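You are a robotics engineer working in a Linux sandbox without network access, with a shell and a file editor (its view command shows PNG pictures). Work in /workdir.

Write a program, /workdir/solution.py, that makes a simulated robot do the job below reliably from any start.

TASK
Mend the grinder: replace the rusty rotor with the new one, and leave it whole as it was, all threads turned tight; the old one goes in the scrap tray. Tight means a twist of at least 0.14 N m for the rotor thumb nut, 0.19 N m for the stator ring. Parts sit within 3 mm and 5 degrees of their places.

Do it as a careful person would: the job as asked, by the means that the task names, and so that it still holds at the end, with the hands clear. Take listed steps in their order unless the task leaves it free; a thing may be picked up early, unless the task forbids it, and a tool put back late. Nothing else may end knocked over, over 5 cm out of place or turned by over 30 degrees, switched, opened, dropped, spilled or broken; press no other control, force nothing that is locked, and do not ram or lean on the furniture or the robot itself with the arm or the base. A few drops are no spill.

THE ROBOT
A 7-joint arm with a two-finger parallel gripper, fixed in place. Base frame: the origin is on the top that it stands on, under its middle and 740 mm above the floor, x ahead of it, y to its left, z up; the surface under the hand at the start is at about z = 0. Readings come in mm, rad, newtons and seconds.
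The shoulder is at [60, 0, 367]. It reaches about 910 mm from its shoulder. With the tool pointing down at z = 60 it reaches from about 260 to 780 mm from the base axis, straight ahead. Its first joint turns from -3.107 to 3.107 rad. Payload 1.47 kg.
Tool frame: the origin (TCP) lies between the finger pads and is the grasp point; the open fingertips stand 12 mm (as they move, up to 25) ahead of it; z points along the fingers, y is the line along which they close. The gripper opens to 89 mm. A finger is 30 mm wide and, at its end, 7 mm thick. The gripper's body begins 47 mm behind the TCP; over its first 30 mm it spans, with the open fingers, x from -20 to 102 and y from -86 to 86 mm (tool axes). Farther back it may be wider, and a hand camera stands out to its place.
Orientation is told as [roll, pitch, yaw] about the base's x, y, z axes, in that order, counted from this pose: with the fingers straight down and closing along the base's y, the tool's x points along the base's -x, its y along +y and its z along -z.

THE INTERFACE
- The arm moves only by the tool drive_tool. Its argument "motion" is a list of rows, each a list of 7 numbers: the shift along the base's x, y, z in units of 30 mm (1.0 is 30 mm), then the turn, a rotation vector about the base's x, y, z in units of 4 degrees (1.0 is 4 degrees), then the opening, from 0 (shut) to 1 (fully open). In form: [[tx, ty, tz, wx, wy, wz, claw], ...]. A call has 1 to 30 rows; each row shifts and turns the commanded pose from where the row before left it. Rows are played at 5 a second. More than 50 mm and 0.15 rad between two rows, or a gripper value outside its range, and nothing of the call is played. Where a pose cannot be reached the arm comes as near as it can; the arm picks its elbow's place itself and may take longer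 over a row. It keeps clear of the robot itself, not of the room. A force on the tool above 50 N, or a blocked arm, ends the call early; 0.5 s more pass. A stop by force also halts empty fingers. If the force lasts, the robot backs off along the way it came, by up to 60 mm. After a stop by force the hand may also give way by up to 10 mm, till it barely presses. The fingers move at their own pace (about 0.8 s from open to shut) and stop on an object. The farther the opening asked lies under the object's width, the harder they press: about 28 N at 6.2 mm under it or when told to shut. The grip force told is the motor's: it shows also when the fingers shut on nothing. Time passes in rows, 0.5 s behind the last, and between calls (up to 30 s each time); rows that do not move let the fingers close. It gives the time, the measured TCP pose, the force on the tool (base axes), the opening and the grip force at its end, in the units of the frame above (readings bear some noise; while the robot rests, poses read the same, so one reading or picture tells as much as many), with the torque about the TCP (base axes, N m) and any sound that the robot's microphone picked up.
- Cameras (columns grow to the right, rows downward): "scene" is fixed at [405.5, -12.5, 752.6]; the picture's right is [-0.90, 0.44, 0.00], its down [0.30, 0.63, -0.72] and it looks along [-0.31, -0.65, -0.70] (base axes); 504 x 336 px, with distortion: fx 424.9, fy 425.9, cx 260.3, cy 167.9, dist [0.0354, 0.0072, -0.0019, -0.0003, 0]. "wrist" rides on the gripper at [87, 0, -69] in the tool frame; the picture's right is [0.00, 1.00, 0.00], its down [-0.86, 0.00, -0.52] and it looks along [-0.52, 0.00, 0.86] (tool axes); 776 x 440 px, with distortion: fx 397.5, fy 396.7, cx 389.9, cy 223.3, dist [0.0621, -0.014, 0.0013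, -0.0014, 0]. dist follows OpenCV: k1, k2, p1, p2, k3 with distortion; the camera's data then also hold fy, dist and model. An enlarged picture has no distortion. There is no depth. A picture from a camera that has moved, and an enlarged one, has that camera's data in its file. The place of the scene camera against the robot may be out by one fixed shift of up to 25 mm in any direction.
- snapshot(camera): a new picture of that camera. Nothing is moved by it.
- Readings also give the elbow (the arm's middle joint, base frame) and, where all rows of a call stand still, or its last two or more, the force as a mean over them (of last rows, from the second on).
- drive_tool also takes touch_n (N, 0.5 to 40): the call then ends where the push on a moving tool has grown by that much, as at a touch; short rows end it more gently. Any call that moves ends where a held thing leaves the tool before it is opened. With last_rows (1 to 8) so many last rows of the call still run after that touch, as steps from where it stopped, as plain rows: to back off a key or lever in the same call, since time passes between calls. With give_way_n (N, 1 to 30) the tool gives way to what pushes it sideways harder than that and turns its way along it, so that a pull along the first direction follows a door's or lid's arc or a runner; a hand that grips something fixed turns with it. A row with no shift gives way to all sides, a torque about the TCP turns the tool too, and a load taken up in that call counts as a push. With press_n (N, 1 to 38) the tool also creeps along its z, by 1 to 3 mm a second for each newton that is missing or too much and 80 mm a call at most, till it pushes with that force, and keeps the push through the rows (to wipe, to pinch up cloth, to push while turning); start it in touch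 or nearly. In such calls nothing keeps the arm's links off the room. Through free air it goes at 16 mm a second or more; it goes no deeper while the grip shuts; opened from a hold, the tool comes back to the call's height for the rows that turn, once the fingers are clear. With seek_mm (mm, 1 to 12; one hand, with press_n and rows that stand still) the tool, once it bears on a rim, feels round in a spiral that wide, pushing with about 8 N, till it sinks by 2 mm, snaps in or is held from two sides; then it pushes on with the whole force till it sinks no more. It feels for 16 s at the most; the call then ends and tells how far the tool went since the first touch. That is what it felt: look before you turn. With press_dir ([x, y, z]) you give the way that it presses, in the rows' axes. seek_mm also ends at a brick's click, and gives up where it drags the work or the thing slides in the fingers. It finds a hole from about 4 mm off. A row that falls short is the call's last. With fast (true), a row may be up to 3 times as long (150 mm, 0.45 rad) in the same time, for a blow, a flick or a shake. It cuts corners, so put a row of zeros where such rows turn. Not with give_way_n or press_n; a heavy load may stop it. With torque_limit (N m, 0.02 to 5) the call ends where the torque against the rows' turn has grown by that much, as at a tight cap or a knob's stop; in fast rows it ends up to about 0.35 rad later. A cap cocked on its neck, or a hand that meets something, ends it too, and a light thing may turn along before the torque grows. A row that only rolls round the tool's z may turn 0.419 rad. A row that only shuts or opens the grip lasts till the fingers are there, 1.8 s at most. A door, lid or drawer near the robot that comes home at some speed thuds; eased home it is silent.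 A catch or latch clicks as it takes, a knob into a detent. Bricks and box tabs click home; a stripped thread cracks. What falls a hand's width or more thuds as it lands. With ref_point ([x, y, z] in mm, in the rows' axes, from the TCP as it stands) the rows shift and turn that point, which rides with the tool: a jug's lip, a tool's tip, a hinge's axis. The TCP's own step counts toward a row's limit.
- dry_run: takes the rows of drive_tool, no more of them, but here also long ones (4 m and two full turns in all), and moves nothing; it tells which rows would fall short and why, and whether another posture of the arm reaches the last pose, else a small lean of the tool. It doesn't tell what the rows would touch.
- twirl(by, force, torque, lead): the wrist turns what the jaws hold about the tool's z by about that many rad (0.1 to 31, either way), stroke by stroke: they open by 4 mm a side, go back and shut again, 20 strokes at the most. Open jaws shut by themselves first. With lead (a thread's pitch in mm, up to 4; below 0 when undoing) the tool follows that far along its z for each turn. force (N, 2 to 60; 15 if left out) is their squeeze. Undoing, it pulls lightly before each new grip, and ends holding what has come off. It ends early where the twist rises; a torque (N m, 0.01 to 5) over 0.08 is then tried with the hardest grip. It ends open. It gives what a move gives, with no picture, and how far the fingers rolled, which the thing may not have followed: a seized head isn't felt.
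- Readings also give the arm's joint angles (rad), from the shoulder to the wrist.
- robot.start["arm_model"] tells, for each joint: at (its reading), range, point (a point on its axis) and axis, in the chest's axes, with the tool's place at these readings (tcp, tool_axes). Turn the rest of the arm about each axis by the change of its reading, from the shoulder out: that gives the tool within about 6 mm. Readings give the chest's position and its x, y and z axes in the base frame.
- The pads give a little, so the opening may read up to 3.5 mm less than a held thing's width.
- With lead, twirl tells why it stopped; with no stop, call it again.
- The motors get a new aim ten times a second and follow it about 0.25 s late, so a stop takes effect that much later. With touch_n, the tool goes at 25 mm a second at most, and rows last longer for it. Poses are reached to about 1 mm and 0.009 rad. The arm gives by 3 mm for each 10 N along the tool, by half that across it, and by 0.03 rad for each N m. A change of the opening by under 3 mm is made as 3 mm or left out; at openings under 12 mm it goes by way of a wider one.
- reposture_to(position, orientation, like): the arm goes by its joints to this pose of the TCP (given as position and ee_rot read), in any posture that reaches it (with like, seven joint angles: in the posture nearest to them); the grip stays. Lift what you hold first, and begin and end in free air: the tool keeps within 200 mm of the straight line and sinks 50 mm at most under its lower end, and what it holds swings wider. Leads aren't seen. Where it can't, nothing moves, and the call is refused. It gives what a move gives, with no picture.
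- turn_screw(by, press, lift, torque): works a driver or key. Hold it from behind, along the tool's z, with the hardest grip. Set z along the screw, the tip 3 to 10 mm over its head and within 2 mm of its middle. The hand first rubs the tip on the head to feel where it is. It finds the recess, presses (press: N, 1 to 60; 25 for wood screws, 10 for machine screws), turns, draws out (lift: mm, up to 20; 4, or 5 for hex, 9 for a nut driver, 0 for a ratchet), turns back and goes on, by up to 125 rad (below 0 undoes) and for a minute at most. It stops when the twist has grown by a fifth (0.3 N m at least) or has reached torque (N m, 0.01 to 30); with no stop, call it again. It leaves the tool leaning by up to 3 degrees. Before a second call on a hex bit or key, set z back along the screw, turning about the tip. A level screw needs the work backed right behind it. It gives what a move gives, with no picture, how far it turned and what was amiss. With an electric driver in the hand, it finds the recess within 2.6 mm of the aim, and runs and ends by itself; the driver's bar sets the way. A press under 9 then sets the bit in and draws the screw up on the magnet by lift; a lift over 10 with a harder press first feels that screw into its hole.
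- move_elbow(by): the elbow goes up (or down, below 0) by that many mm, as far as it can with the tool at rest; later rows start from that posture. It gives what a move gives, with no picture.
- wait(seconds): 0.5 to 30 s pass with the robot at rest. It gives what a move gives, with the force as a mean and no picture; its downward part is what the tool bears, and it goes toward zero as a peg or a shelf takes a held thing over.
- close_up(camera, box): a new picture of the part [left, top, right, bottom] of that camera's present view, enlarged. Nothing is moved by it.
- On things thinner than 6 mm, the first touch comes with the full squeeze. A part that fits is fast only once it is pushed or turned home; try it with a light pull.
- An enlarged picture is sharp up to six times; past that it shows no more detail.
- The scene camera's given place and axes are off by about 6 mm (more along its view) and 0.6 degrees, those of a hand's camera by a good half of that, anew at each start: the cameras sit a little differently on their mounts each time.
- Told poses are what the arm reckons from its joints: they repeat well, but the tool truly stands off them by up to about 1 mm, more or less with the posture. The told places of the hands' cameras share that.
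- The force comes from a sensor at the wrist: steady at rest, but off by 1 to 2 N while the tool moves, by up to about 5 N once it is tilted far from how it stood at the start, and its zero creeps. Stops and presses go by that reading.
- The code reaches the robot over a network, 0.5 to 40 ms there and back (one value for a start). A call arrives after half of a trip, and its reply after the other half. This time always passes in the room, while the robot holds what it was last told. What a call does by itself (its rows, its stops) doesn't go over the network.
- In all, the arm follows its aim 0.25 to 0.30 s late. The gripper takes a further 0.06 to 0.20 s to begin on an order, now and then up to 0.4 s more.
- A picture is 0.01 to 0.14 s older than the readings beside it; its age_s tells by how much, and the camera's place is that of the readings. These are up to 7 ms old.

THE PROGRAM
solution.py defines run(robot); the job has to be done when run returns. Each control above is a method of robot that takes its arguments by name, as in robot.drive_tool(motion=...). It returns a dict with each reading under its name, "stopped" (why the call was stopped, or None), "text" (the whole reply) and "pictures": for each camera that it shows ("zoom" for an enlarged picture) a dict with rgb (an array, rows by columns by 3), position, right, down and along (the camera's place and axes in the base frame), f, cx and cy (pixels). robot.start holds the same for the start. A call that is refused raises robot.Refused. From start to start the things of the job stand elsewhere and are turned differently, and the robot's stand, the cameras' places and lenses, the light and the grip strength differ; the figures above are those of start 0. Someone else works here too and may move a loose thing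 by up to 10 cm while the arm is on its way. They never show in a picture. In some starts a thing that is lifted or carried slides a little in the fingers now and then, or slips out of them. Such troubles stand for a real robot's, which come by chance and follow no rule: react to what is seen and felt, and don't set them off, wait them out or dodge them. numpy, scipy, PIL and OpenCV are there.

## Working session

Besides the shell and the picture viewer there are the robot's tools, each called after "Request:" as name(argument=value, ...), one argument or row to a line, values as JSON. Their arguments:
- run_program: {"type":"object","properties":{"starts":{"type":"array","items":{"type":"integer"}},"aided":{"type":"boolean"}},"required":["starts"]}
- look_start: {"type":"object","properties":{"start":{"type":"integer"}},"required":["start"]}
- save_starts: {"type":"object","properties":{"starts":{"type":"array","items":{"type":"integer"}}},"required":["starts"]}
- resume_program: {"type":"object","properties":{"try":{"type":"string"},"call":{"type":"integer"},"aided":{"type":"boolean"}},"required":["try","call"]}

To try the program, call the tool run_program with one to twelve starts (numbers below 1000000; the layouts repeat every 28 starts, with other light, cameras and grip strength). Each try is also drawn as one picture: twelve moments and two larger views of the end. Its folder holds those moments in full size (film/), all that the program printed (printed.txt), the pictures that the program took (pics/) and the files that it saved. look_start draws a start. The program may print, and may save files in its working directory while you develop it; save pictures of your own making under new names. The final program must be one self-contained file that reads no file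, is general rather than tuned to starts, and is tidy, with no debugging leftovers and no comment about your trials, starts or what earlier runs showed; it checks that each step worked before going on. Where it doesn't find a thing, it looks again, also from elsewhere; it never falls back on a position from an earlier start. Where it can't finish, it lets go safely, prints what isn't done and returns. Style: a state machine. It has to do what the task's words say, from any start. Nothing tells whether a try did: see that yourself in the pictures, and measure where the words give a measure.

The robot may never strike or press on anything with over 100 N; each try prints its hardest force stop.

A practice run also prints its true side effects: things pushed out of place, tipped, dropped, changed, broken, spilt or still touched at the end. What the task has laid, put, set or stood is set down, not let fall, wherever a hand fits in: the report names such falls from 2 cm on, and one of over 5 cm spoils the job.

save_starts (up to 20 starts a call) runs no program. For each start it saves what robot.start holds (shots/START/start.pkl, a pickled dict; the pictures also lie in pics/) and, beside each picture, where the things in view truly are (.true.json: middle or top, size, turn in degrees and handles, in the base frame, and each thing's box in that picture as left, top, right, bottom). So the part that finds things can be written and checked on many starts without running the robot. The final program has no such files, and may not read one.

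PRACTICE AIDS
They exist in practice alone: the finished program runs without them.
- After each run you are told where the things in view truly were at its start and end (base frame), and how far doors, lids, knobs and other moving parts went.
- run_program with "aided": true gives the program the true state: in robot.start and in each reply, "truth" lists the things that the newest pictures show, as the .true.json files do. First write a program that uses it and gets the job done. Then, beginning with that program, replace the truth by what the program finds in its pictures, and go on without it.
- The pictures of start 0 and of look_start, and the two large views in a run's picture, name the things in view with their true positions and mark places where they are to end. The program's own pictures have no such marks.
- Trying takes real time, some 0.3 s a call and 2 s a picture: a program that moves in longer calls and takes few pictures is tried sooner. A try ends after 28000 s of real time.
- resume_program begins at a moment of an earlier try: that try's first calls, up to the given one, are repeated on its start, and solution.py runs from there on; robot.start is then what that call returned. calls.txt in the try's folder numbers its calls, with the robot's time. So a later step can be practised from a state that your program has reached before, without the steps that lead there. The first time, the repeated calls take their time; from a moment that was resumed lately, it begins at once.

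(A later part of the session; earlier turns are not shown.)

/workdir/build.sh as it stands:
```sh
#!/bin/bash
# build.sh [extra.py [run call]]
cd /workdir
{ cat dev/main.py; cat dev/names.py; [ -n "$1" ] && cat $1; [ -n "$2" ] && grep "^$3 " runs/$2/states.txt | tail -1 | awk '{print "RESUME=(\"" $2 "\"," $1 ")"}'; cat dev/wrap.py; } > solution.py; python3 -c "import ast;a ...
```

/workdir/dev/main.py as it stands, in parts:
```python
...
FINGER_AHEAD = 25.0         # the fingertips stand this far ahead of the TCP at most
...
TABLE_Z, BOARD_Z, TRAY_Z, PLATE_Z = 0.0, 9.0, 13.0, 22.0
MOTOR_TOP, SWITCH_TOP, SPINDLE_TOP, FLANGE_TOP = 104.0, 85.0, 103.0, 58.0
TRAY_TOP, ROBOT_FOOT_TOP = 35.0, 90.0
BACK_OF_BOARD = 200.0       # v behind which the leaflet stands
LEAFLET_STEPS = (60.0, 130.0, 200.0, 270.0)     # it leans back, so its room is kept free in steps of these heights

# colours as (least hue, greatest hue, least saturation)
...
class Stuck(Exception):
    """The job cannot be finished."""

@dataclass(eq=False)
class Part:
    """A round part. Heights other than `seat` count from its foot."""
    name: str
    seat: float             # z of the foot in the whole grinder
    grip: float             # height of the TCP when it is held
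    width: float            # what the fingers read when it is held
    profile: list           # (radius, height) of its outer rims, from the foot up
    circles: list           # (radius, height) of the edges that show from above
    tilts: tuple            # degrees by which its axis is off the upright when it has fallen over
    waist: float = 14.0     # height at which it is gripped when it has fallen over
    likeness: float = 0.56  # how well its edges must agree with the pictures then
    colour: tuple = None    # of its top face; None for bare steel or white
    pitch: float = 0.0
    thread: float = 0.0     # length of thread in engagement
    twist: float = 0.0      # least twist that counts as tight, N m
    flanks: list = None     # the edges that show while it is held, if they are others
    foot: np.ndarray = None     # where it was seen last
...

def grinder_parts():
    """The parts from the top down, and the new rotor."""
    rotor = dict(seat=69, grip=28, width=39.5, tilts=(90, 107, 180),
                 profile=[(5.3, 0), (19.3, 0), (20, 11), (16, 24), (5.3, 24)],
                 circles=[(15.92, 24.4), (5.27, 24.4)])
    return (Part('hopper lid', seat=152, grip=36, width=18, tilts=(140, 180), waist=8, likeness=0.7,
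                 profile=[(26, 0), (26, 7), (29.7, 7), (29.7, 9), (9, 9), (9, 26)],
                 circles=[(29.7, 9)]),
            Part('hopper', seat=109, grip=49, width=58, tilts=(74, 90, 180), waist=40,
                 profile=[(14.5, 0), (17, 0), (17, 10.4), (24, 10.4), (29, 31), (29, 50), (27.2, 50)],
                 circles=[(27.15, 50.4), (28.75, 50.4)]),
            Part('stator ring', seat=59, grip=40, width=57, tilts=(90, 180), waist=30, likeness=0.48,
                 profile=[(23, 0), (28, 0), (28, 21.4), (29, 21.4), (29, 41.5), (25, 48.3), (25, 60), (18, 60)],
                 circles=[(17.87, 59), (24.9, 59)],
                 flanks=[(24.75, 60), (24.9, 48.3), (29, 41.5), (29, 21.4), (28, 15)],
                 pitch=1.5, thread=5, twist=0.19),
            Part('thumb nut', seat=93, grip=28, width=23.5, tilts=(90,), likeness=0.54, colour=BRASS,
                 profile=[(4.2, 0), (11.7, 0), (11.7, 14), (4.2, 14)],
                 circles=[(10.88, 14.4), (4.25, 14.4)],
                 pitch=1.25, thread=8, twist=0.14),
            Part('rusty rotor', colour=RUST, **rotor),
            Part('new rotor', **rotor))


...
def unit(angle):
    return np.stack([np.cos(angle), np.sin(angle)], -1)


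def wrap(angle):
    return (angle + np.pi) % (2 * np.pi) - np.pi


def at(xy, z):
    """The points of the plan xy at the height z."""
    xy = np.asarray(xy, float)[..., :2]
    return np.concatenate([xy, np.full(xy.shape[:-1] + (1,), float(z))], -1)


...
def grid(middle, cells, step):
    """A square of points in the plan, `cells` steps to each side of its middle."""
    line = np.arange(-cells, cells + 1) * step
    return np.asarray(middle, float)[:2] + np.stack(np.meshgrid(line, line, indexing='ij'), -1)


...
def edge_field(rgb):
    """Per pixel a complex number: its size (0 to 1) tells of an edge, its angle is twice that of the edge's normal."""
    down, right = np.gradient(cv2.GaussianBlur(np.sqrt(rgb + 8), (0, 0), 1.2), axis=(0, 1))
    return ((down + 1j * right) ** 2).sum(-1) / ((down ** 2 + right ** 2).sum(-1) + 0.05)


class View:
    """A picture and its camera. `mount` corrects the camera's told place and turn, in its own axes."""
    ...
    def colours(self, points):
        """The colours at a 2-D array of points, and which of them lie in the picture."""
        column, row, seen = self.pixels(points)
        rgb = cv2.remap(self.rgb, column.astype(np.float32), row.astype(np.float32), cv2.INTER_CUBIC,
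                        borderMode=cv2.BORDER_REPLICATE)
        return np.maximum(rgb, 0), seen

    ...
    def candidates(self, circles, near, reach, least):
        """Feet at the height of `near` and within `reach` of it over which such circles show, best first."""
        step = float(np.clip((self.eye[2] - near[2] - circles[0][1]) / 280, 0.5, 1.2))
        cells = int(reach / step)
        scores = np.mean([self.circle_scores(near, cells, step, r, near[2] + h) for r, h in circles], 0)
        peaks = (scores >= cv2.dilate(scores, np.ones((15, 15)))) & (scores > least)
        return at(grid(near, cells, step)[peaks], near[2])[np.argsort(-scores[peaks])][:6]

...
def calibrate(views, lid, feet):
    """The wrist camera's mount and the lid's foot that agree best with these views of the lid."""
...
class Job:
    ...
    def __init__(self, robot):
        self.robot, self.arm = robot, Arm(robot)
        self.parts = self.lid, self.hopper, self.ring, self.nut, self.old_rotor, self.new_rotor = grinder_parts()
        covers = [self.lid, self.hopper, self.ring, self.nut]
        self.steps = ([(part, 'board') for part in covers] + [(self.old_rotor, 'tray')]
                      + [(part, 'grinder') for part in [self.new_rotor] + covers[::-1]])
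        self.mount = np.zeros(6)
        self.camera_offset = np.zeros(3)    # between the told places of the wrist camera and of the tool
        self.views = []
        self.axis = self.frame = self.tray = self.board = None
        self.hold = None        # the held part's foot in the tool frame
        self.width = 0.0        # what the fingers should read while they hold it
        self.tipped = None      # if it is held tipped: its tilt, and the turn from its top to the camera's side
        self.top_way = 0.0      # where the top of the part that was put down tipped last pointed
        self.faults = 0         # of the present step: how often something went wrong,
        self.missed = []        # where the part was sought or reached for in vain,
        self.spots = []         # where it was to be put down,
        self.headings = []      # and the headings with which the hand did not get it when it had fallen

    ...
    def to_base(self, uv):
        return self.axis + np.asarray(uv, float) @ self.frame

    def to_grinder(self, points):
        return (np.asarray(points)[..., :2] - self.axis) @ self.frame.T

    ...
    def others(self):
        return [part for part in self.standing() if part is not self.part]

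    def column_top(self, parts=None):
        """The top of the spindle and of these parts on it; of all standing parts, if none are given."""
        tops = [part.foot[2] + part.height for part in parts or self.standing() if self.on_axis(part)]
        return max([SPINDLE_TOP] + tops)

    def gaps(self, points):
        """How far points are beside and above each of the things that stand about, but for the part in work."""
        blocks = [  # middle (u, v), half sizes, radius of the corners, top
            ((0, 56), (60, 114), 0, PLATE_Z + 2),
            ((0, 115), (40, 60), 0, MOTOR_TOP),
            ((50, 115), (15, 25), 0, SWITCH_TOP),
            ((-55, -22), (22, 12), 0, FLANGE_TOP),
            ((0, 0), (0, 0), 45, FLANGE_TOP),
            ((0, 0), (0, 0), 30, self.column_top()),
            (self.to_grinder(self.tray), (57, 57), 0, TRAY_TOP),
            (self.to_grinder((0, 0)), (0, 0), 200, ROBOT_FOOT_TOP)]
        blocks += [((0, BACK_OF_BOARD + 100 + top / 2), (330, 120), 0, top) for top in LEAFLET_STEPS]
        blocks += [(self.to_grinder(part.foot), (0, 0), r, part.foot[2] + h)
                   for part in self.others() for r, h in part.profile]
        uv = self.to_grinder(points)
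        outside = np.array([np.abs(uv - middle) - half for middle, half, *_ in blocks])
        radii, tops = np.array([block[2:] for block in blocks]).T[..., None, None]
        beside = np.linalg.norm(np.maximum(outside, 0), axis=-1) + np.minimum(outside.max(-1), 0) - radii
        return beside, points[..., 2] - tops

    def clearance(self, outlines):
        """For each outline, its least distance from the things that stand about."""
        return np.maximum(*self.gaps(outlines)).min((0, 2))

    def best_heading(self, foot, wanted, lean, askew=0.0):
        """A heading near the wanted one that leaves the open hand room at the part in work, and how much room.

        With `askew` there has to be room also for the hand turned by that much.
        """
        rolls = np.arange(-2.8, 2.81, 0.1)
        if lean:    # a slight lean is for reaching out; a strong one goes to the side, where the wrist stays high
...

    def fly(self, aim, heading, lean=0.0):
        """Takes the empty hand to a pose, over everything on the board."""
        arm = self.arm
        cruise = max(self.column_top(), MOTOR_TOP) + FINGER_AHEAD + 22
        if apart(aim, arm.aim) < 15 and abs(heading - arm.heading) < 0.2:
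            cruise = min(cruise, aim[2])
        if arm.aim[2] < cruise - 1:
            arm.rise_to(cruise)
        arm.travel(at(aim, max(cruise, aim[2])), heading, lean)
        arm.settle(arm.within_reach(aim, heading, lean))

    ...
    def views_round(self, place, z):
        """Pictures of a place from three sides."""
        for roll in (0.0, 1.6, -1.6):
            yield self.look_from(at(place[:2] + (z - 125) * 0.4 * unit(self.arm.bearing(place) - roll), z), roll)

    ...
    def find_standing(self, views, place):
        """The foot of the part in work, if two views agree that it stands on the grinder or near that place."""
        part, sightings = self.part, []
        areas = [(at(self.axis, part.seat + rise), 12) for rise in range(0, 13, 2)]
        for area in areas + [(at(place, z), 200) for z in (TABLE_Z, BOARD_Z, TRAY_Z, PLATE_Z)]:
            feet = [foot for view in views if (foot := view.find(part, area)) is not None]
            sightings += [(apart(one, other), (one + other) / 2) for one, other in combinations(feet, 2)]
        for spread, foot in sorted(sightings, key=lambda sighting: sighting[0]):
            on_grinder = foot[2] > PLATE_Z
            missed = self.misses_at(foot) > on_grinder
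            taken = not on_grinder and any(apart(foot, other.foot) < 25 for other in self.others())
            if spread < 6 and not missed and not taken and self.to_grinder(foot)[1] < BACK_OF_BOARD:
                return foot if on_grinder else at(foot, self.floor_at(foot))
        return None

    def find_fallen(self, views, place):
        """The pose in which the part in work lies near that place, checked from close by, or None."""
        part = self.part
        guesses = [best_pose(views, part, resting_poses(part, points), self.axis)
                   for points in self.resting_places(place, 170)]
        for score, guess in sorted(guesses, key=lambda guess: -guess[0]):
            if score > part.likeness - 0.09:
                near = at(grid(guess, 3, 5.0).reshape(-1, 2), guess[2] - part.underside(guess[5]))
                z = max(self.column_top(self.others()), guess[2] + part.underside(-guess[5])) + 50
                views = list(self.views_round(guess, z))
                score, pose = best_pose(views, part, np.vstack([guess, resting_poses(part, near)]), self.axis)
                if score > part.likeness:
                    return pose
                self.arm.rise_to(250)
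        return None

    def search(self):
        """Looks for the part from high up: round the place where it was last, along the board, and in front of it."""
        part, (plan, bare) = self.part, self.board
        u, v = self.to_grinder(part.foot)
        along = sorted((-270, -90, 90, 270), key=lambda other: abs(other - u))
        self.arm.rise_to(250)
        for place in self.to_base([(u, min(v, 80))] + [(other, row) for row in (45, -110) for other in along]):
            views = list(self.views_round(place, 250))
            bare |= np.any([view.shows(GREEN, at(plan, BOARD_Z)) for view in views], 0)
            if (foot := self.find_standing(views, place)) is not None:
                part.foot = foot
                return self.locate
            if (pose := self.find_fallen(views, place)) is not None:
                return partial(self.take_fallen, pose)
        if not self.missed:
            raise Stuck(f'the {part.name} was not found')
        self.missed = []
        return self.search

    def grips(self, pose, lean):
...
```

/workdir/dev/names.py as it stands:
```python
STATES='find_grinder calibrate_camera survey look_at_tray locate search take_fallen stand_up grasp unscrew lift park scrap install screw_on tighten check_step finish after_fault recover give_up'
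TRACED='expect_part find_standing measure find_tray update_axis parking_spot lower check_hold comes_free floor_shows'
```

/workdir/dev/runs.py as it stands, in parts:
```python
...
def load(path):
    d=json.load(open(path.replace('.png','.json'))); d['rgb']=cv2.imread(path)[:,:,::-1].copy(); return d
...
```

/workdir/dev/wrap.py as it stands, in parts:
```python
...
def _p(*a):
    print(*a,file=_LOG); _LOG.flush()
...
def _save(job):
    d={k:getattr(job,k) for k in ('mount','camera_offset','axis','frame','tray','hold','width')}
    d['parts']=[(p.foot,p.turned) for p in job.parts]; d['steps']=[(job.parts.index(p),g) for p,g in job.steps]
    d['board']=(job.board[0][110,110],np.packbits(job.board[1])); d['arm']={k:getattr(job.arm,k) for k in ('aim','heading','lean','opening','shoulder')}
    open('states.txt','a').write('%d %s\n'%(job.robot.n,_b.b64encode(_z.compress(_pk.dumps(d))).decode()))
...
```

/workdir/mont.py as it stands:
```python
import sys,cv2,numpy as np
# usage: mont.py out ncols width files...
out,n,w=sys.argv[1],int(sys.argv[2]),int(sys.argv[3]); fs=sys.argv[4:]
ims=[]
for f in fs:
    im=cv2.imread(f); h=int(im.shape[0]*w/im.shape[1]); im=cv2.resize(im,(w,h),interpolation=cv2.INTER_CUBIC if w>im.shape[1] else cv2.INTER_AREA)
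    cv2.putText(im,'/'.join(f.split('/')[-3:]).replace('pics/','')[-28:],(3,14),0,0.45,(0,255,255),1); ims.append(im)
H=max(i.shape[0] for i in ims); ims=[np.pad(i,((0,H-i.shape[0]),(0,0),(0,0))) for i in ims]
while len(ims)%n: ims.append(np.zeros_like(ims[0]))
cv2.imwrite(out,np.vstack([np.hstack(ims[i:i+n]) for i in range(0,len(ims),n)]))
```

```bash
cd /workdir && cat > dev/t_heads.py <<'E'
import sys,glob,json,numpy as np
for d in sys.argv[1:]:
    print(d)
    out=[]
    for f in sorted(glob.glob(f'runs/{d}/pics/*_wrist.json')):
        j=json.load(open(f)); r=np.array(j['right']); a=np.array(j['along']); p=np.array(j['position'])
        h=np.arctan2(-a[1],-a[0]); tcp=p-[87*np.cos(h),87*np.sin(h),69]
        out.append('%s(%d,%d,%d h%d)'%(f.split('/')[-1][:3],*tcp,np.degrees(h)))
    print(' '.join(out))
E
python3 dev/t_heads.py 051_start301 051_start309
```

```text
051_start301
000(-151,482,425 h179) 005(118,529,330 h-162) 008(180,568,225 h-144) 012(178,510,320 h146) 015(219,535,225 h78) 019(137,606,290 h9) 022(179,568,225 h-59) 027(82,686,301 h43) 032(319,467,299 h43) 035(180,569,262 h78) 040(180,569,188 h78) 050(127,691,250 h84) 053(171,635,249 h-11) 057(72,645,249 h-179) 061(125,646,119 h141) 065(126,646,44 h141) 069(75,688,72 h139) 076(76,689,120 h139) 081(180,568,234 h78) 086(180,568,159 h78) 090(332,482,87 h83) 097(332,482,134 h83) 102(179,569,193 h-36) 107(179,569,98 h-36) 133(204,385,76 h-135) 140(204,384,143 h-135) 147(179,569,195 h-36) 151(179,569,120 h-36) 202(-51,672,65 h-157) 210(-50,672,111 h-157) 215(354,359,250 h50) 219(180,569,172 h78) 223(180,569,97 h77) 226(352,360,76 h50) 233(353,360,116 h50) 237(11,597,111 h88) 241(10,595,37 h88) 245(180,570,143 h88) 252(180,569,172 h88) 255(-50,673,112 h-157) 260(-51,673,37 h-157) 263(180,569,145 h-167) 321(180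,568,196 h103) 325(205,384,143 h-136) 330(205,384,49 h-136) 333(181,568,161 h-167) 368(180,568,194 h104) 371(332,481,132 h83) 375(332,481,57 h83) 379(180,568,180 h78) 386(180,568,234 h78) 389(76,688,120 h77) 393(75,688,44 h77) 396(180,568,207 h76) 404(180,567,263 h76)
051_start309
000(-8,-498,435 h180) 005(233,-532,328 h173) 009(325,-525,224 h159) 012(382,-535,319 h-132) 016(273,-521,224 h-63) 019(285,-484,289 h5) 024(324,-526,224 h73) 028(362,-356,299 h-1) 031(329,-632,299 h-1) 035(330,-525,262 h-62) 039(330,-525,187 h-62) 043(257,-644,73 h-61) 051(258,-644,119 h-61) 055(330,-524,233 h-62) 060(330,-524,157 h-62) 064(210,-356,86 h-89) 072(209,-356,133 h-89) 076(331,-525,192 h-176) 081(331,-525,97 h-176) 118(337,-349,249 h-51) 121(266,-340,248 h-150) 125(345,-279,248 h47) 128(306,-310,143 h51) 133(306,-312,48 h51) 136(354,-310,77 h50) 143(354,-309,142 h50) 150(331,-524,195 h-176) 154(331,-525,119 h-177) 208(383,-510,248 h-57) 211(315,-494,248 h-154) 215(398,-441,248 h39) 218(358,-457,151 h-57) 222(343,-454,151 h-150) 225(361,-442,151 h36) 240(378,-490,249 h-57) 243(309,-474,248 h-154) 247(393,-420,248 h40) 250(364,-457,150 h-56) 253(349,-454,150 h-149) 258(367,-443,151 h36) 273(436,-426,247 h-49) 277(365,-421,248 h-146) 280(439,-355,248 h48) 284(403,-400,152 h-49) 287(388,-399,152 h-142) 291(403,-385,152 h43) 311(432,-493,248 h-52) 314(363,-483,248 h-149) 317(441,-423,249 h43) 320(403,-453,110 h44) 324(403,-454,35 h44) 328(273,-311,63 h42) 334(273,-311,111 h42) 338(290,-740,281 h-74) 341(330,-525,171 h-62) 345(330,-525,96 h-62) 349(329,-893,118 h102) 355(329,-893,151 h102) 359(329,-420,110 h69) 363(328,-420,36 h69) 372(356,-494,249 h-59) 375(288,-476,248 h-156) 378(372,-426,249 h37) 382(337,-443,111 h90) 386(336,-443,36 h90) 389(330,-526,144 h52) 397(330,-526,171 h51) 400(275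,-310,110 h41) 404(274,-311,35 h41) 407(331,-526,141 h51) 467(331,-525,195 h-40) 470(354,-310,143 h51) 474(354,-310,48 h51) 477(330,-525,160 h52) 512(330,-525,193 h-37) 515(210,-356,132 h-89) 519(210,-356,56 h-89) 527(275,-471,248 h-65) 531(210,-446,249 h-163) 534(300,-405,248 h32) 537(247,-411,132 h66) 541(247,-410,57 h66) 544(330,-526,180 h52) 551(331,-526,232 h52) 555(258,-644,119 h-61) 560(259,-644,44 h-61) 563(330,-524,207 h-62) 570(331,-525,262 h-62)
```

```bash
cd /workdir && cat dev/runs.py; cat > dev/t_leaf.py <<'E'
import sys,glob,json,time; sys.path.insert(0,'dev')
from main import *; from runs import *
d='runs/050_start236/pics/'
parts=grinder_parts(); lid=parts[0]
G=np.array([580.,425.])
vs=[View(load(d+n+'_wrist.png')) for n in ('009','012','016','019','023')]
feet=[v.candidates(lid.circles,at(G,lid.seat),30,0.4)[0] for v in vs]
mount,foot,err=calibrate(vs,lid,feet); print(mount,foot,err)
np.save('dev/mount236.npy',mount)
frame=unit(np.radians(90)+np.array([0,np.pi/2])); axis=foot[:2]
views=[View(load(f),mount) for f in sorted(glob.glob(d+'*_wrist.png')) if int(f[-13:-10])>=206]
def score(v0,yaw,lean,views):
    u,z=np.meshgrid(np.arange(-200,101,3.),np.arange(10,200,3.))
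    pts=np.dstack([axis+np.dstack([u,v0+yaw*u+lean*z])@frame,z])
    data=[]
    for v in views:
        rgb,seen=v.colours(pts); g=rgb.mean(-1); g=g-gaussian_filter(g,3); data.append((g*seen,seen))
    num=den=0
    for (a,sa),(b,sb) in combinations(data,2):
        m=sa&sb; num+=np.sum(a*b*m); den+=np.sqrt(np.sum(a*a*m)*np.sum(b*b*m))
    return num/max(den,1e-9)
use=[v for v in views if v.colours(np.array([[[*(axis+np.array([-50,330.])@frame),80]]]))[1].all()]
print(len(use))
from scipy.optimize import minimize
best=sorted([(score(v0,y,l,use[:5]),v0,y,l) for v0 in range(250,330,5) for y in (0,0.035,0.07) for l in np.arange(0.2,0.8,0.05)])[::-1][:5]; print(best)
r=minimize(lambda x:-score(x[0],x[1]/100,x[2]/100,use[:6]),[best[0][1],best[0][2]*100+.5,best[0][3]*100],method='Nelder-Mead'); print(r.x,r.fun)
E
python3 dev/t_leaf.py
```

```text
import re,glob,json,sys,numpy as np,cv2
def load(path):
    d=json.load(open(path.replace('.png','.json'))); d['rgb']=cv2.imread(path)[:,:,::-1].copy(); return d
def shots(run):
    """(call, state, part, file, tcp, ee_rot) per snapshot, and the mount"""
    fs=[f for f in sorted(glob.glob(f'{run}/pics/*.png'),key=lambda f:int(f.split('/')[-1].split('_')[0])) if not f.split('/')[-1].startswith('000_')]
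    out=[]; st=pt=None; mount=np.zeros(6); pose=None
    for l in open(f'{run}/log.txt'):
        m=re.match(r'== (\w+) \[(.*?)\]',l)
        if m: st,pt=m.groups()
        m=re.match(r'#\d+ \w+ t\d+ (\[.*?\]) (\[.*?\])',l)
        if m: pose=[np.array(json.loads(g)) for g in m.groups()]
        m=re.match(r'#(\d+) snapshot',l)
        if m and len(out)<len(fs): out.append((int(m.group(1)),st,pt,fs[len(out)],*(pose or [None,None])))
        if l.startswith('MOUNT'): mount=np.array(json.loads(l[6:]))
    return out,mount
[ 3.17223618e-01  3.78298367e+00 -6.80781678e+00  1.88300606e-02
 -4.83261747e-04  8.02980022e-03] [579.32010518 424.02602704 152.        ] 0.10950411236139779
4
[(np.float32(0.52968794), 290, 0.07, np.float64(0.44999999999999996)), (np.float32(0.52726775), 280, 0.035, np.float64(0.5499999999999999)), (np.float32(0.5178115), 285, 0, np.float64(0.49999999999999994)), (np.float32(0.5168561), 275, 0, np.float64(0.5999999999999999)), (np.float32(0.5164395), 275, 0, np.float64(0.6499999999999999))]
[288.68421943   7.19609517  46.67821957] -0.5358225107192993
```

```bash
cd /workdir && P=runs/050_start236/pics; python3 mont.py /tmp/m236b.png 2 776 $P/000_wrist.png $P/251_wrist.png $P/241_wrist.png $P/209_wrist.png $P/000_scene.png shots/0/pics/000_scene.png
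```

```text
(no output)
```

View /tmp/m236b.png

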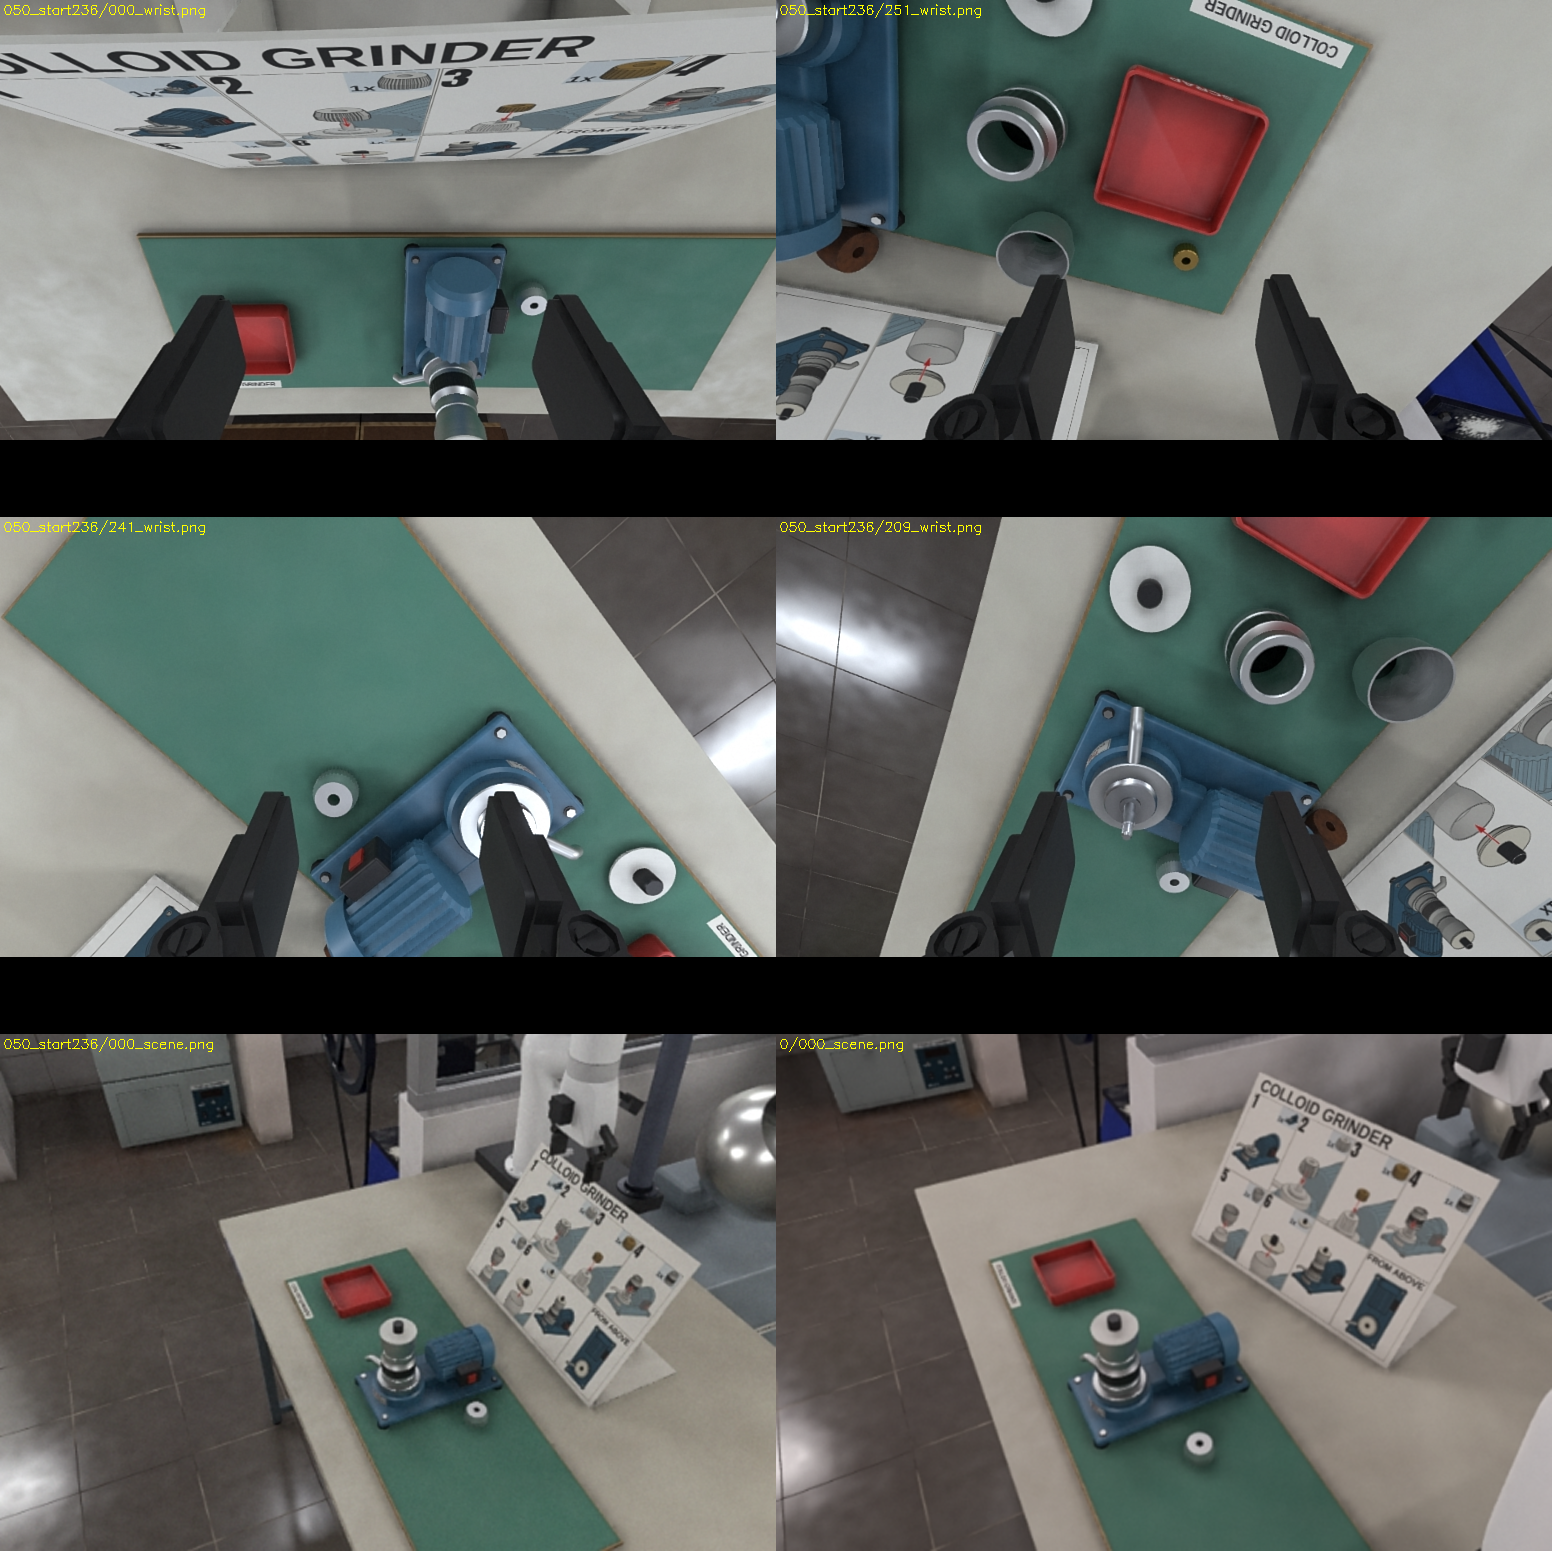

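```bash
cd /workdir && python3 - <<'E'
s=open('dev/main.py').read()
def rep(a,b,n=1):
    global s
    assert s.count(a)==n,(a,s.count(a))
    s=s.replace(a,b)
rep('''BACK_OF_BOARD = 200.0       # v behind which the leaflet stands
LEAFLET_STEPS = (60.0, 130.0, 200.0, 270.0)     # it leans back, so its room is kept free in steps of these heights
''','''BACK_OF_BOARD = 185.0       # v behind which the leaflet stands
LEAFLET_WIDTH = 420.0
LEAFLET_STEPS = (60.0, 130.0, 200.0, 270.0)     # it leans back, so its room is kept free in steps of these heights
''')
rep('''def grinder_parts():''','''@dataclass
class Leaflet:
    """Its foot in the grinder's frame. Till that is measured, all the room behind the board counts as taken."""
    middle: tuple = (0.0, BACK_OF_BOARD + 25)
    turn: float = 0.0
    half_width: float = 330.0

    def offsets(self, uv):
        """How far places are along its foot and behind it."""
        return (uv - self.middle) @ unit(self.turn + np.array([0, np.pi / 2])).T

    def covers(self, uv):
        along, behind = self.offsets(uv)
        return abs(along) < self.half_width and behind > -10


def grinder_parts():''')
rep('''        self.axis = self.frame = self.tray = self.board = None
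''','''        self.axis = self.frame = self.tray = self.board = None
        self.leaflet = Leaflet()
        self.rows = [45, -110]  # v of the rows of places in which a lost part is sought
''')
a=s.index("        blocks = [  # middle (u, v)"); b=s.index("        radii, tops = np.array([block[2:]")
s=s[:a]+'''        uv = self.to_grinder(points)
        blocks = [  # the points as seen from its middle, half sizes, radius of the corners, top
            (uv - (0, 56), (60, 114), 0, PLATE_Z + 2),
            (uv - (0, 115), (40, 60), 0, MOTOR_TOP),
            (uv - (50, 115), (15, 25), 0, SWITCH_TOP),
            (uv - (-55, -22), (22, 12), 0, FLANGE_TOP),
            (uv, (0, 0), 45, FLANGE_TOP),
            (uv, (0, 0), 30, self.column_top()),
            (uv - self.to_grinder(self.tray), (57, 57), 0, TRAY_TOP),
            (uv - self.to_grinder((0, 0)), (0, 0), 200, ROBOT_FOOT_TOP)]
        blocks += [(self.leaflet.offsets(uv) - (0, 90 + top / 2), (self.leaflet.half_width, 120), 0, top)
                   for top in LEAFLET_STEPS]
        blocks += [(uv - self.to_grinder(part.foot), (0, 0), r, part.foot[2] + h)
                   for part in self.others() for r, h in part.profile]
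        outside = np.array([np.abs(offsets) - half for offsets, half, *_ in blocks])
'''+s[b:]
rep('''    def fly(self, aim, heading, lean=0.0):
        """Takes the empty hand to a pose, over everything on the board."""
        arm = self.arm
        cruise = max(self.column_top(), MOTOR_TOP) + FINGER_AHEAD + 22
''','''    def over_leaflet(self, *places):
        """If one of the places is behind the board, the TCP's height at which the gripper's body clears the leaflet."""
        return LEAFLET_STEPS[-1] - 40 if self.to_grinder(places)[:, 1].max() > BACK_OF_BOARD else 0.0

    def fly(self, aim, heading, lean=0.0):
        """Takes the empty hand to a pose, over everything on the board."""
        arm = self.arm
        cruise = max(max(self.column_top(), MOTOR_TOP) + FINGER_AHEAD + 22, self.over_leaflet(arm.aim, aim))
''')
rep('''not taken and self.to_grinder(foot)[1] < BACK_OF_BOARD:''','''not taken and not self.leaflet.covers(self.to_grinder(foot)):''')
rep('''                views = list(self.views_round(guess, z))
''','''                views = list(self.views_round(guess, max(z, self.over_leaflet(guess[:3]))))
''')
rep('''        """Looks for the part from high up: round the place where it was last, along the board, and in front of it."""''',
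'''        """Looks for the part from high up: round the place where it was last, then along the board and beside it."""''')
rep('''        for place in self.to_base([(u, min(v, 80))] + [(other, row) for row in (45, -110) for other in along]):
''','''        for place in self.to_base([(u, min(v, BACK_OF_BOARD))] + [(x, row) for row in self.rows for x in along]):
''')
rep('''        if not self.missed:
            raise Stuck(f'the {part.name} was not found')
        self.missed = []
        return self.search
''','''        if BACK_OF_BOARD not in self.rows:
            return self.measure_leaflet
        if not self.missed:
            raise Stuck(f'the {part.name} was not found')
        self.missed = []
        return self.search

    def measure_leaflet(self):
        """Finds the leaflet's foot, a long straight edge on the table, so that the search can go on in front of it."""
        plan = grid((0, 300), 200, 2.0)
        edges, counts = 0, 1
        for place in self.to_base([(-130, BACK_OF_BOARD), (130, BACK_OF_BOARD)]):
            for view in self.views_round(place, 280):
                rgb, seen = view.colours(at(self.to_base(plan), TABLE_Z))
                edges, counts = edges - edge_field(rgb).real * seen, counts + seen
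        edges = np.where(plan[..., 1] > BACK_OF_BOARD + 12, edges / counts, -1)
        feet = np.array(list(product(range(-150, 151, 10), range(200, 340, 2), np.arange(-0.42, 0.43, 0.015))))
        lines = feet[:, None, :2] + unit(feet[:, 2:]) * LEAFLET_WIDTH * np.linspace(-0.5, 0.5, 40)[:, None]
        scores = edges[tuple(np.rint((lines - plan[0, 0]) / 2).astype(int).T)].mean(0)
        if scores.max() > 0.25:
            u, v, turn = feet[scores.argmax()]
            self.leaflet = Leaflet((u, v - 5), turn, LEAFLET_WIDTH / 2 + 30)
        self.rows.insert(0, BACK_OF_BOARD)
        return self.search
''')
open('dev/main.py','w').write(s)
E
sed -i 's/locate search take_fallen/locate search measure_leaflet take_fallen/' dev/names.py
cat > dev/x_leaf.py <<'E'

# practice experiment: measure the leaflet right after the survey and compare with the truth
def PRE(job):
    def go():
        _save(job); job.search=lambda:None
        job.measure_leaflet()
        t=job.robot.T['grinder leaflet']; turn=wrap(np.radians(t['yaw'])-np.arctan2(*job.frame[0,::-1]))
        foot=job.to_grinder(t['centre'])-96.5*unit(turn+np.pi/2)
        _p('LEAF',*foot,turn)
        print('true',foot.round(),round(turn,2),'found',np.round(job.leaflet.middle),round(job.leaflet.turn,2),job.leaflet.half_width,'off',job.leaflet.offsets(foot).round())
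    job.begin_step=go
E
./build.sh dev/x_leaf.py; cat dev/x_lay.py
```

```text
# practice experiment: lay parts on their side on purpose, then let the program stand them up
def PRE(job):
    order=ORDER
    job.steps=([] if 'RESUME' in globals() else job.steps[:4])+[(getattr(job,n),'board') for n in order]+AFTER(job)
    park,done=job.park,set()
    def lay():
        arm,part=job.arm,job.part
        k=len(job.steps)-len(AFTER(job))
        if k>len(order) or k<1 or k in done: return park()
        done.add(k)
        lean=1.3 if part.height>40 else 1.2 if part is not job.lid else 1.45
        foot,heading=job.parking_spot(min(lean,1.3)); aim=foot-tool_axes(heading,lean)@job.nominal_hold(lean); job.tried=[]
        job.carry(aim,heading); job.carry(aim,heading,lean)
        if part is not job.lid: arm.move_z(24,step=3,touch_n=3)
        job.let_go(); part.foot=foot
        return job.locate
    job.park=lay
ORDER=['lid','nut']
AFTER=lambda job:[(job.nut,'grinder')]
```

Request:
run_program(
  starts=[0,1,4,5,8,12,16,17,19,22,23,24],
  aided=true,
)

```text
start 0: the program ran to its end; ended at 63 s after 47 calls; force stops 0; side effects: none; picture: runs/052_start0/film.png
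truly, at the start (base frame, mm): new rotor middle [171.0, -402.0, 21.0], turned -9.0 degrees; grinder hopper middle [230.0, -525.0, 134.0], turned 90.0 degrees; hopper lid middle [230.0, -525.0, 165.0], turned 90.0 degrees; stator ring middle [230.0, -525.0, 89.0], turned 90.0 degrees; scrap top [205.0, -795.0, 13.0], turned 90.0 degrees; grinder leaflet middle [-176.0, -641.0, 133.0], turned 107.0 degrees
truly, at the end (base frame, mm): new rotor middle [171.0, -402.0, 21.0], turned -9.0 degrees; grinder hopper middle [230.0, -525.0, 134.0], turned 90.0 degrees; hopper lid middle [230.0, -525.0, 165.0], turned 90.0 degrees; stator ring middle [230.0, -525.0, 89.0], turned 90.0 degrees; scrap top [205.0, -795.0, 13.0], turned 90.0 degrees; colloid grinder middle [173.0, -532.0, 56.0], turned 90.0 degrees; grinder kit board middle [185.0, -525.0, 5.0], turned 90.0 degrees; grinder leaflet middle [-176.0, -641.0, 133.0], turned 107.0 degrees
true [-87. 313.] 0.3 found [-90. 311.] 0.29 240.0 off [3. 1.]
t 63

start 1: the program ran to its end; ended at 58 s after 45 calls; force stops 0; side effects: none; picture: runs/052_start1/film.png
truly, at the start (base frame, mm): new rotor middle [328.0, -419.0, 21.0], turned 126.0 degrees; grinder hopper middle [330.0, -525.0, 134.0], turned 90.0 degrees; hopper lid middle [330.0, -525.0, 165.0], turned 90.0 degrees; stator ring middle [330.0, -525.0, 89.0], turned 90.0 degrees; scrap top [305.0, -795.0, 13.0], turned 90.0 degrees; colloid grinder middle [273.0, -532.0, 56.0], turned 90.0 degrees; grinder leaflet middle [5.0, -473.0, 133.0], turned 95.0 degrees; grinder kit board middle [285.0, -525.0, 5.0], turned 90.0 degrees
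truly, at the end (base frame, mm): new rotor middle [328.0, -419.0, 21.0], turned 126.0 degrees; grinder hopper middle [330.0, -525.0, 134.0], turned 90.0 degrees; hopper lid middle [330.0, -525.0, 165.0], turned 90.0 degrees; stator ring middle [330.0, -525.0, 89.0], turned 90.0 degrees; scrap top [305.0, -795.0, 13.0], turned 90.0 degrees; colloid grinder middle [273.0, -532.0, 56.0], turned 90.0 degrees; grinder leaflet middle [5.0, -473.0, 133.0], turned 95.0 degrees; grinder kit board middle [285.0, -525.0, 5.0], turned 90.0 degrees
true [ 57. 229.] 0.1 found [ 60. 227.] 0.11 240.0 off [-3.  3.]
t 58

start 4: the program ran to its end; ended at 59 s after 46 calls; force stops 0; side effects: none; picture: runs/052_start4/film.png
truly, at the start (base frame, mm): new rotor middle [593.0, -464.0, 21.0], turned -130.0 degrees; grinder hopper middle [325.0, -480.0, 134.0], turned 0.0 degrees; hopper lid middle [325.0, -480.0, 165.0], turned 0.0 degrees; stator ring middle [325.0, -480.0, 89.0], turned 0.0 degrees; scrap top [55.0, -455.0, 13.0], turned 0.0 degrees; colloid grinder middle [318.0, -423.0, 56.0], turned 0.0 degrees; scrap tray middle [55.0, -455.0, 22.0], turned 0.0 degrees; grinder kit board middle [325.0, -435.0, 5.0], turned 0.0 degrees; grinder leaflet middle [345.0, -124.0, 133.0], turned 10.0 degrees
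truly, at the end (base frame, mm): new rotor middle [593.0, -464.0, 21.0], turned -130.0 degrees; grinder hopper middle [325.0, -480.0, 134.0], turned 0.0 degrees; hopper lid middle [325.0, -480.0, 165.0], turned 0.0 degrees; stator ring middle [325.0, -480.0, 89.0], turned 0.0 degrees; scrap top [55.0, -455.0, 13.0], turned 0.0 degrees; grinder leaflet middle [345.0, -124.0, 133.0], turned 10.0 degrees; colloid grinder middle [318.0, -423.0, 56.0], turned 0.0 degrees; grinder kit board middle [325.0, -435.0, 5.0], turned 0.0 degrees
true [ 37. 262.] 0.17 found [ 40. 257.] 0.17 240.0 off [-2.  5.]
t 59

start 5: the program ran to its end; ended at 59 s after 46 calls; force stops 0; side effects: none; picture: runs/052_start5/film.png
truly, at the start (base frame, mm): new rotor middle [428.0, -298.0, 21.0], turned -22.0 degrees; grinder hopper middle [380.0, -425.0, 134.0], turned 90.0 degrees; hopper lid middle [380.0, -425.0, 165.0], turned 90.0 degrees; stator ring middle [380.0, -425.0, 89.0], turned 90.0 degrees; scrap top [355.0, -695.0, 13.0], turned 90.0 degrees; grinder leaflet middle [25.0, -451.0, 133.0], turned 75.0 degrees
truly, at the end (base frame, mm): new rotor middle [428.0, -298.0, 21.0], turned -22.0 degrees; grinder hopper middle [380.0, -425.0, 134.0], turned 90.0 degrees; hopper lid middle [380.0, -425.0, 165.0], turned 90.0 degrees; stator ring middle [380.0, -425.0, 89.0], turned 90.0 degrees; scrap top [355.0, -695.0, 13.0], turned 90.0 degrees; colloid grinder middle [323.0, -432.0, 56.0], turned 90.0 degrees; grinder kit board middle [335.0, -425.0, 5.0], turned 90.0 degrees; grinder leaflet middle [25.0, -451.0, 133.0], turned 75.0 degrees
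true [-55. 261.] -0.24 found [-50. 255.] -0.24 240.0 off [-7.  5.]
t 59

start 8: the program ran to its end; ended at 61 s after 45 calls; force stops 0; side effects: none; picture: runs/052_start8/film.png
truly, at the start (base frame, mm): new rotor middle [707.0, -82.0, 21.0], turned 113.0 degrees; grinder hopper middle [569.0, -110.0, 134.0], turned 45.0 degrees; hopper lid middle [569.0, -110.0, 165.0], turned 45.0 degrees; stator ring middle [569.0, -110.0, 89.0], turned 45.0 degrees; scrap top [361.0, -283.0, 13.0], turned 45.0 degrees; scrap tray middle [361.0, -283.0, 22.0], turned 45.0 degrees; colloid grinder middle [524.0, -74.0, 56.0], turned 45.0 degrees
truly, at the end (base frame, mm): new rotor middle [707.0, -82.0, 21.0], turned 113.0 degrees; grinder hopper middle [569.0, -110.0, 134.0], turned 45.0 degrees; hopper lid middle [569.0, -110.0, 165.0], turned 45.0 degrees; stator ring middle [569.0, -110.0, 89.0], turned 45.0 degrees; scrap top [361.0, -283.0, 13.0], turned 45.0 degrees; grinder leaflet middle [352.0, 197.0, 133.0], turned 28.0 degrees; colloid grinder middle [524.0, -74.0, 56.0], turned 45.0 degrees; grinder kit board middle [537.0, -78.0, 5.0], turned 45.0 degrees
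true [ 35. 279.] -0.3 found [ 30. 277.] -0.28 240.0 off [4. 3.]
t 61

start 12: the program ran to its end; ended at 59 s after 45 calls; force stops 0; side effects: none; picture: runs/052_start12/film.png
truly, at the start (base frame, mm): new rotor middle [484.0, 527.0, 21.0], turned 109.0 degrees; grinder hopper middle [580.0, 425.0, 134.0], turned 90.0 degrees; hopper lid middle [580.0, 425.0, 165.0], turned 90.0 degrees; stator ring middle [580.0, 425.0, 89.0], turned 90.0 degrees; scrap top [555.0, 155.0, 13.0], turned 90.0 degrees; grinder leaflet middle [205.0, 367.0, 133.0], turned 92.0 degrees
truly, at the end (base frame, mm): new rotor middle [484.0, 527.0, 21.0], turned 109.0 degrees; grinder hopper middle [580.0, 425.0, 134.0], turned 90.0 degrees; hopper lid middle [580.0, 425.0, 165.0], turned 90.0 degrees; stator ring middle [580.0, 425.0, 89.0], turned 90.0 degrees; scrap top [555.0, 155.0, 13.0], turned 90.0 degrees; grinder leaflet middle [205.0, 367.0, 133.0], turned 92.0 degrees; colloid grinder middle [523.0, 418.0, 56.0], turned 90.0 degrees; grinder kit board middle [535.0, 425.0, 5.0], turned 90.0 degrees
true [-65. 275.] 0.07 found [-70. 273.] 0.08 240.0 off [5. 2.]
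t 59

start 16: the program ran to its end; ended at 67 s after 47 calls; force stops 0; side effects: none; picture: runs/052_start16/film.png
truly, at the start (base frame, mm): new rotor middle [323.0, 362.0, 21.0], turned 5.0 degrees; grinder hopper middle [425.0, 330.0, 134.0], turned 180.0 degrees; hopper lid middle [425.0, 330.0, 165.0], turned 180.0 degrees; stator ring middle [425.0, 330.0, 89.0], turned 180.0 degrees; scrap top [695.0, 305.0, 13.0], turned 180.0 degrees; grinder leaflet middle [460.0, -32.0, 133.0], turned -173.0 degrees; colloid grinder middle [432.0, 273.0, 56.0], turned 180.0 degrees; grinder kit board middle [425.0, 285.0, 5.0], turned 180.0 degrees
truly, at the end (base frame, mm): new rotor middle [323.0, 362.0, 21.0], turned 5.0 degrees; grinder hopper middle [425.0, 330.0, 134.0], turned 180.0 degrees; hopper lid middle [425.0, 330.0, 165.0], turned 180.0 degrees; stator ring middle [425.0, 330.0, 89.0], turned 180.0 degrees; scrap top [695.0, 305.0, 13.0], turned 180.0 degrees; colloid grinder middle [432.0, 273.0, 56.0], turned 180.0 degrees; grinder kit board middle [425.0, 285.0, 5.0], turned 180.0 degrees; grinder leaflet middle [460.0, -32.0, 133.0], turned -173.0 degrees
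true [-28. 265.] 0.14 found [-20. 263.] 0.15 240.0 off [-7.  3.]
t 67

start 17: the program ran to its end; ended at 59 s after 46 calls; force stops 0; side effects: none; picture: runs/052_start17/film.png
truly, at the start (base frame, mm): new rotor middle [474.0, -448.0, 21.0], turned 124.0 degrees; grinder hopper middle [286.0, -534.0, 134.0], turned 45.0 degrees; hopper lid middle [286.0, -534.0, 165.0], turned 45.0 degrees; stator ring middle [286.0, -534.0, 89.0], turned 45.0 degrees; scrap top [78.0, -707.0, 13.0], turned 45.0 degrees; grinder leaflet middle [125.0, -233.0, 133.0], turned 47.0 degrees; colloid grinder middle [241.0, -499.0, 56.0], turned 45.0 degrees; grinder kit board middle [254.0, -502.0, 5.0], turned 45.0 degrees
truly, at the end (base frame, mm): new rotor middle [474.0, -448.0, 21.0], turned 124.0 degrees; grinder hopper middle [286.0, -534.0, 134.0], turned 45.0 degrees; hopper lid middle [286.0, -534.0, 165.0], turned 45.0 degrees; stator ring middle [286.0, -534.0, 89.0], turned 45.0 degrees; scrap top [78.0, -707.0, 13.0], turned 45.0 degrees; grinder leaflet middle [125.0, -233.0, 133.0], turned 47.0 degrees; colloid grinder middle [241.0, -499.0, 56.0], turned 45.0 degrees; grinder kit board middle [254.0, -502.0, 5.0], turned 45.0 degrees
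true [107. 228.] 0.02 found [100. 225.] 0.02 240.0 off [7. 3.]
t 59

start 19: the program ran to its end; ended at 66 s after 47 calls; force stops 0; side effects: none; picture: runs/052_start19/film.png
truly, at the start (base frame, mm): new rotor middle [366.0, 57.0, 21.0], turned 152.0 degrees; grinder hopper middle [534.0, -67.0, 134.0], turned 135.0 degrees; hopper lid middle [534.0, -67.0, 165.0], turned 135.0 degrees; stator ring middle [534.0, -67.0, 89.0], turned 135.0 degrees; scrap top [707.0, -276.0, 13.0], turned 135.0 degrees; colloid grinder middle [499.0, -112.0, 56.0], turned 135.0 degrees; grinder kit board middle [502.0, -99.0, 5.0], turned 135.0 degrees
truly, at the end (base frame, mm): new rotor middle [366.0, 57.0, 21.0], turned 152.0 degrees; grinder hopper middle [534.0, -67.0, 134.0], turned 135.0 degrees; hopper lid middle [534.0, -67.0, 165.0], turned 135.0 degrees; stator ring middle [534.0, -67.0, 89.0], turned 135.0 degrees; scrap top [707.0, -276.0, 13.0], turned 135.0 degrees; colloid grinder middle [499.0, -112.0, 56.0], turned 135.0 degrees; grinder kit board middle [502.0, -99.0, 5.0], turned 135.0 degrees; grinder leaflet middle [369.0, -388.0, 133.0], turned 148.0 degrees
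true [-90. 249.] 0.23 found [-80. 247.] 0.23 240.0 off [-10.   4.]
t 66

start 22: the program ran to its end; ended at 62 s after 50 calls; force stops 0; side effects: none; picture: runs/052_start22/film.png
truly, at the start (base frame, mm): new rotor middle [745.0, 186.0, 21.0], turned 106.0 degrees; grinder hopper middle [569.0, 32.0, 134.0], turned 45.0 degrees; hopper lid middle [569.0, 32.0, 165.0], turned 45.0 degrees; stator ring middle [569.0, 32.0, 89.0], turned 45.0 degrees; scrap top [361.0, -141.0, 13.0], turned 45.0 degrees; grinder leaflet middle [333.0, 295.0, 133.0], turned 52.0 degrees; colloid grinder middle [524.0, 67.0, 56.0], turned 45.0 degrees
truly, at the end (base frame, mm): new rotor middle [745.0, 186.0, 21.0], turned 106.0 degrees; grinder hopper middle [569.0, 32.0, 134.0], turned 45.0 degrees; hopper lid middle [569.0, 32.0, 165.0], turned 45.0 degrees; stator ring middle [569.0, 32.0, 89.0], turned 45.0 degrees; scrap top [361.0, -141.0, 13.0], turned 45.0 degrees; grinder leaflet middle [333.0, 295.0, 133.0], turned 52.0 degrees; colloid grinder middle [524.0, 67.0, 56.0], turned 45.0 degrees; grinder kit board middle [537.0, 64.0, 5.0], turned 45.0 degrees
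true [ 31. 257.] 0.12 found [ 30. 255.] 0.12 240.0 off [1. 2.]
t 62

start 23: the program ran to its end; ended at 66 s after 47 calls; force stops 0; side effects: none; picture: runs/052_start23/film.png
truly, at the start (base frame, mm): new rotor middle [563.0, 103.0, 21.0], turned 72.0 degrees; grinder hopper middle [640.0, -103.0, 134.0], turned 135.0 degrees; hopper lid middle [640.0, -103.0, 165.0], turned 135.0 degrees; stator ring middle [640.0, -103.0, 89.0], turned 135.0 degrees; scrap top [813.0, -311.0, 13.0], turned 135.0 degrees; grinder leaflet middle [356.0, -373.0, 133.0], turned 155.0 degrees; colloid grinder middle [605.0, -148.0, 56.0], turned 135.0 degrees
truly, at the end (base frame, mm): new rotor middle [563.0, 103.0, 21.0], turned 72.0 degrees; grinder hopper middle [640.0, -103.0, 134.0], turned 135.0 degrees; hopper lid middle [640.0, -103.0, 165.0], turned 135.0 degrees; stator ring middle [640.0, -103.0, 89.0], turned 135.0 degrees; scrap top [813.0, -311.0, 13.0], turned 135.0 degrees; colloid grinder middle [605.0, -148.0, 56.0], turned 135.0 degrees; grinder kit board middle [608.0, -134.0, 5.0], turned 135.0 degrees; grinder leaflet middle [356.0, -373.0, 133.0], turned 155.0 degrees
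true [ 38. 302.] 0.37 found [150. 195.] 0.0 240.0 off [-112.  107.]
t 66

start 24: the program ran to its end; ended at 59 s after 46 calls; force stops 0; side effects: none; picture: runs/052_start24/film.png
truly, at the start (base frame, mm): new rotor middle [305.0, -393.0, 21.0], turned -142.0 degrees; grinder hopper middle [286.0, -534.0, 134.0], turned 45.0 degrees; hopper lid middle [286.0, -534.0, 165.0], turned 45.0 degrees; stator ring middle [286.0, -534.0, 89.0], turned 45.0 degrees; scrap top [78.0, -707.0, 13.0], turned 45.0 degrees; grinder leaflet middle [68.0, -313.0, 133.0], turned 46.0 degrees; colloid grinder middle [241.0, -499.0, 56.0], turned 45.0 degrees; scrap tray middle [78.0, -707.0, 22.0], turned 45.0 degrees; grinder kit board middle [254.0, -502.0, 5.0], turned 45.0 degrees
truly, at the end (base frame, mm): new rotor middle [305.0, -393.0, 21.0], turned -142.0 degrees; grinder hopper middle [286.0, -534.0, 134.0], turned 45.0 degrees; hopper lid middle [286.0, -534.0, 165.0], turned 45.0 degrees; stator ring middle [286.0, -534.0, 89.0], turned 45.0 degrees; scrap top [78.0, -707.0, 13.0], turned 45.0 degrees; grinder leaflet middle [68.0, -313.0, 133.0], turned 46.0 degrees; colloid grinder middle [241.0, -499.0, 56.0], turned 45.0 degrees; grinder kit board middle [254.0, -502.0, 5.0], turned 45.0 degrees
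true [  3. 215.] 0.02 found [ 10. 211.] 0.02 240.0 off [-7.  4.]
t 59
```

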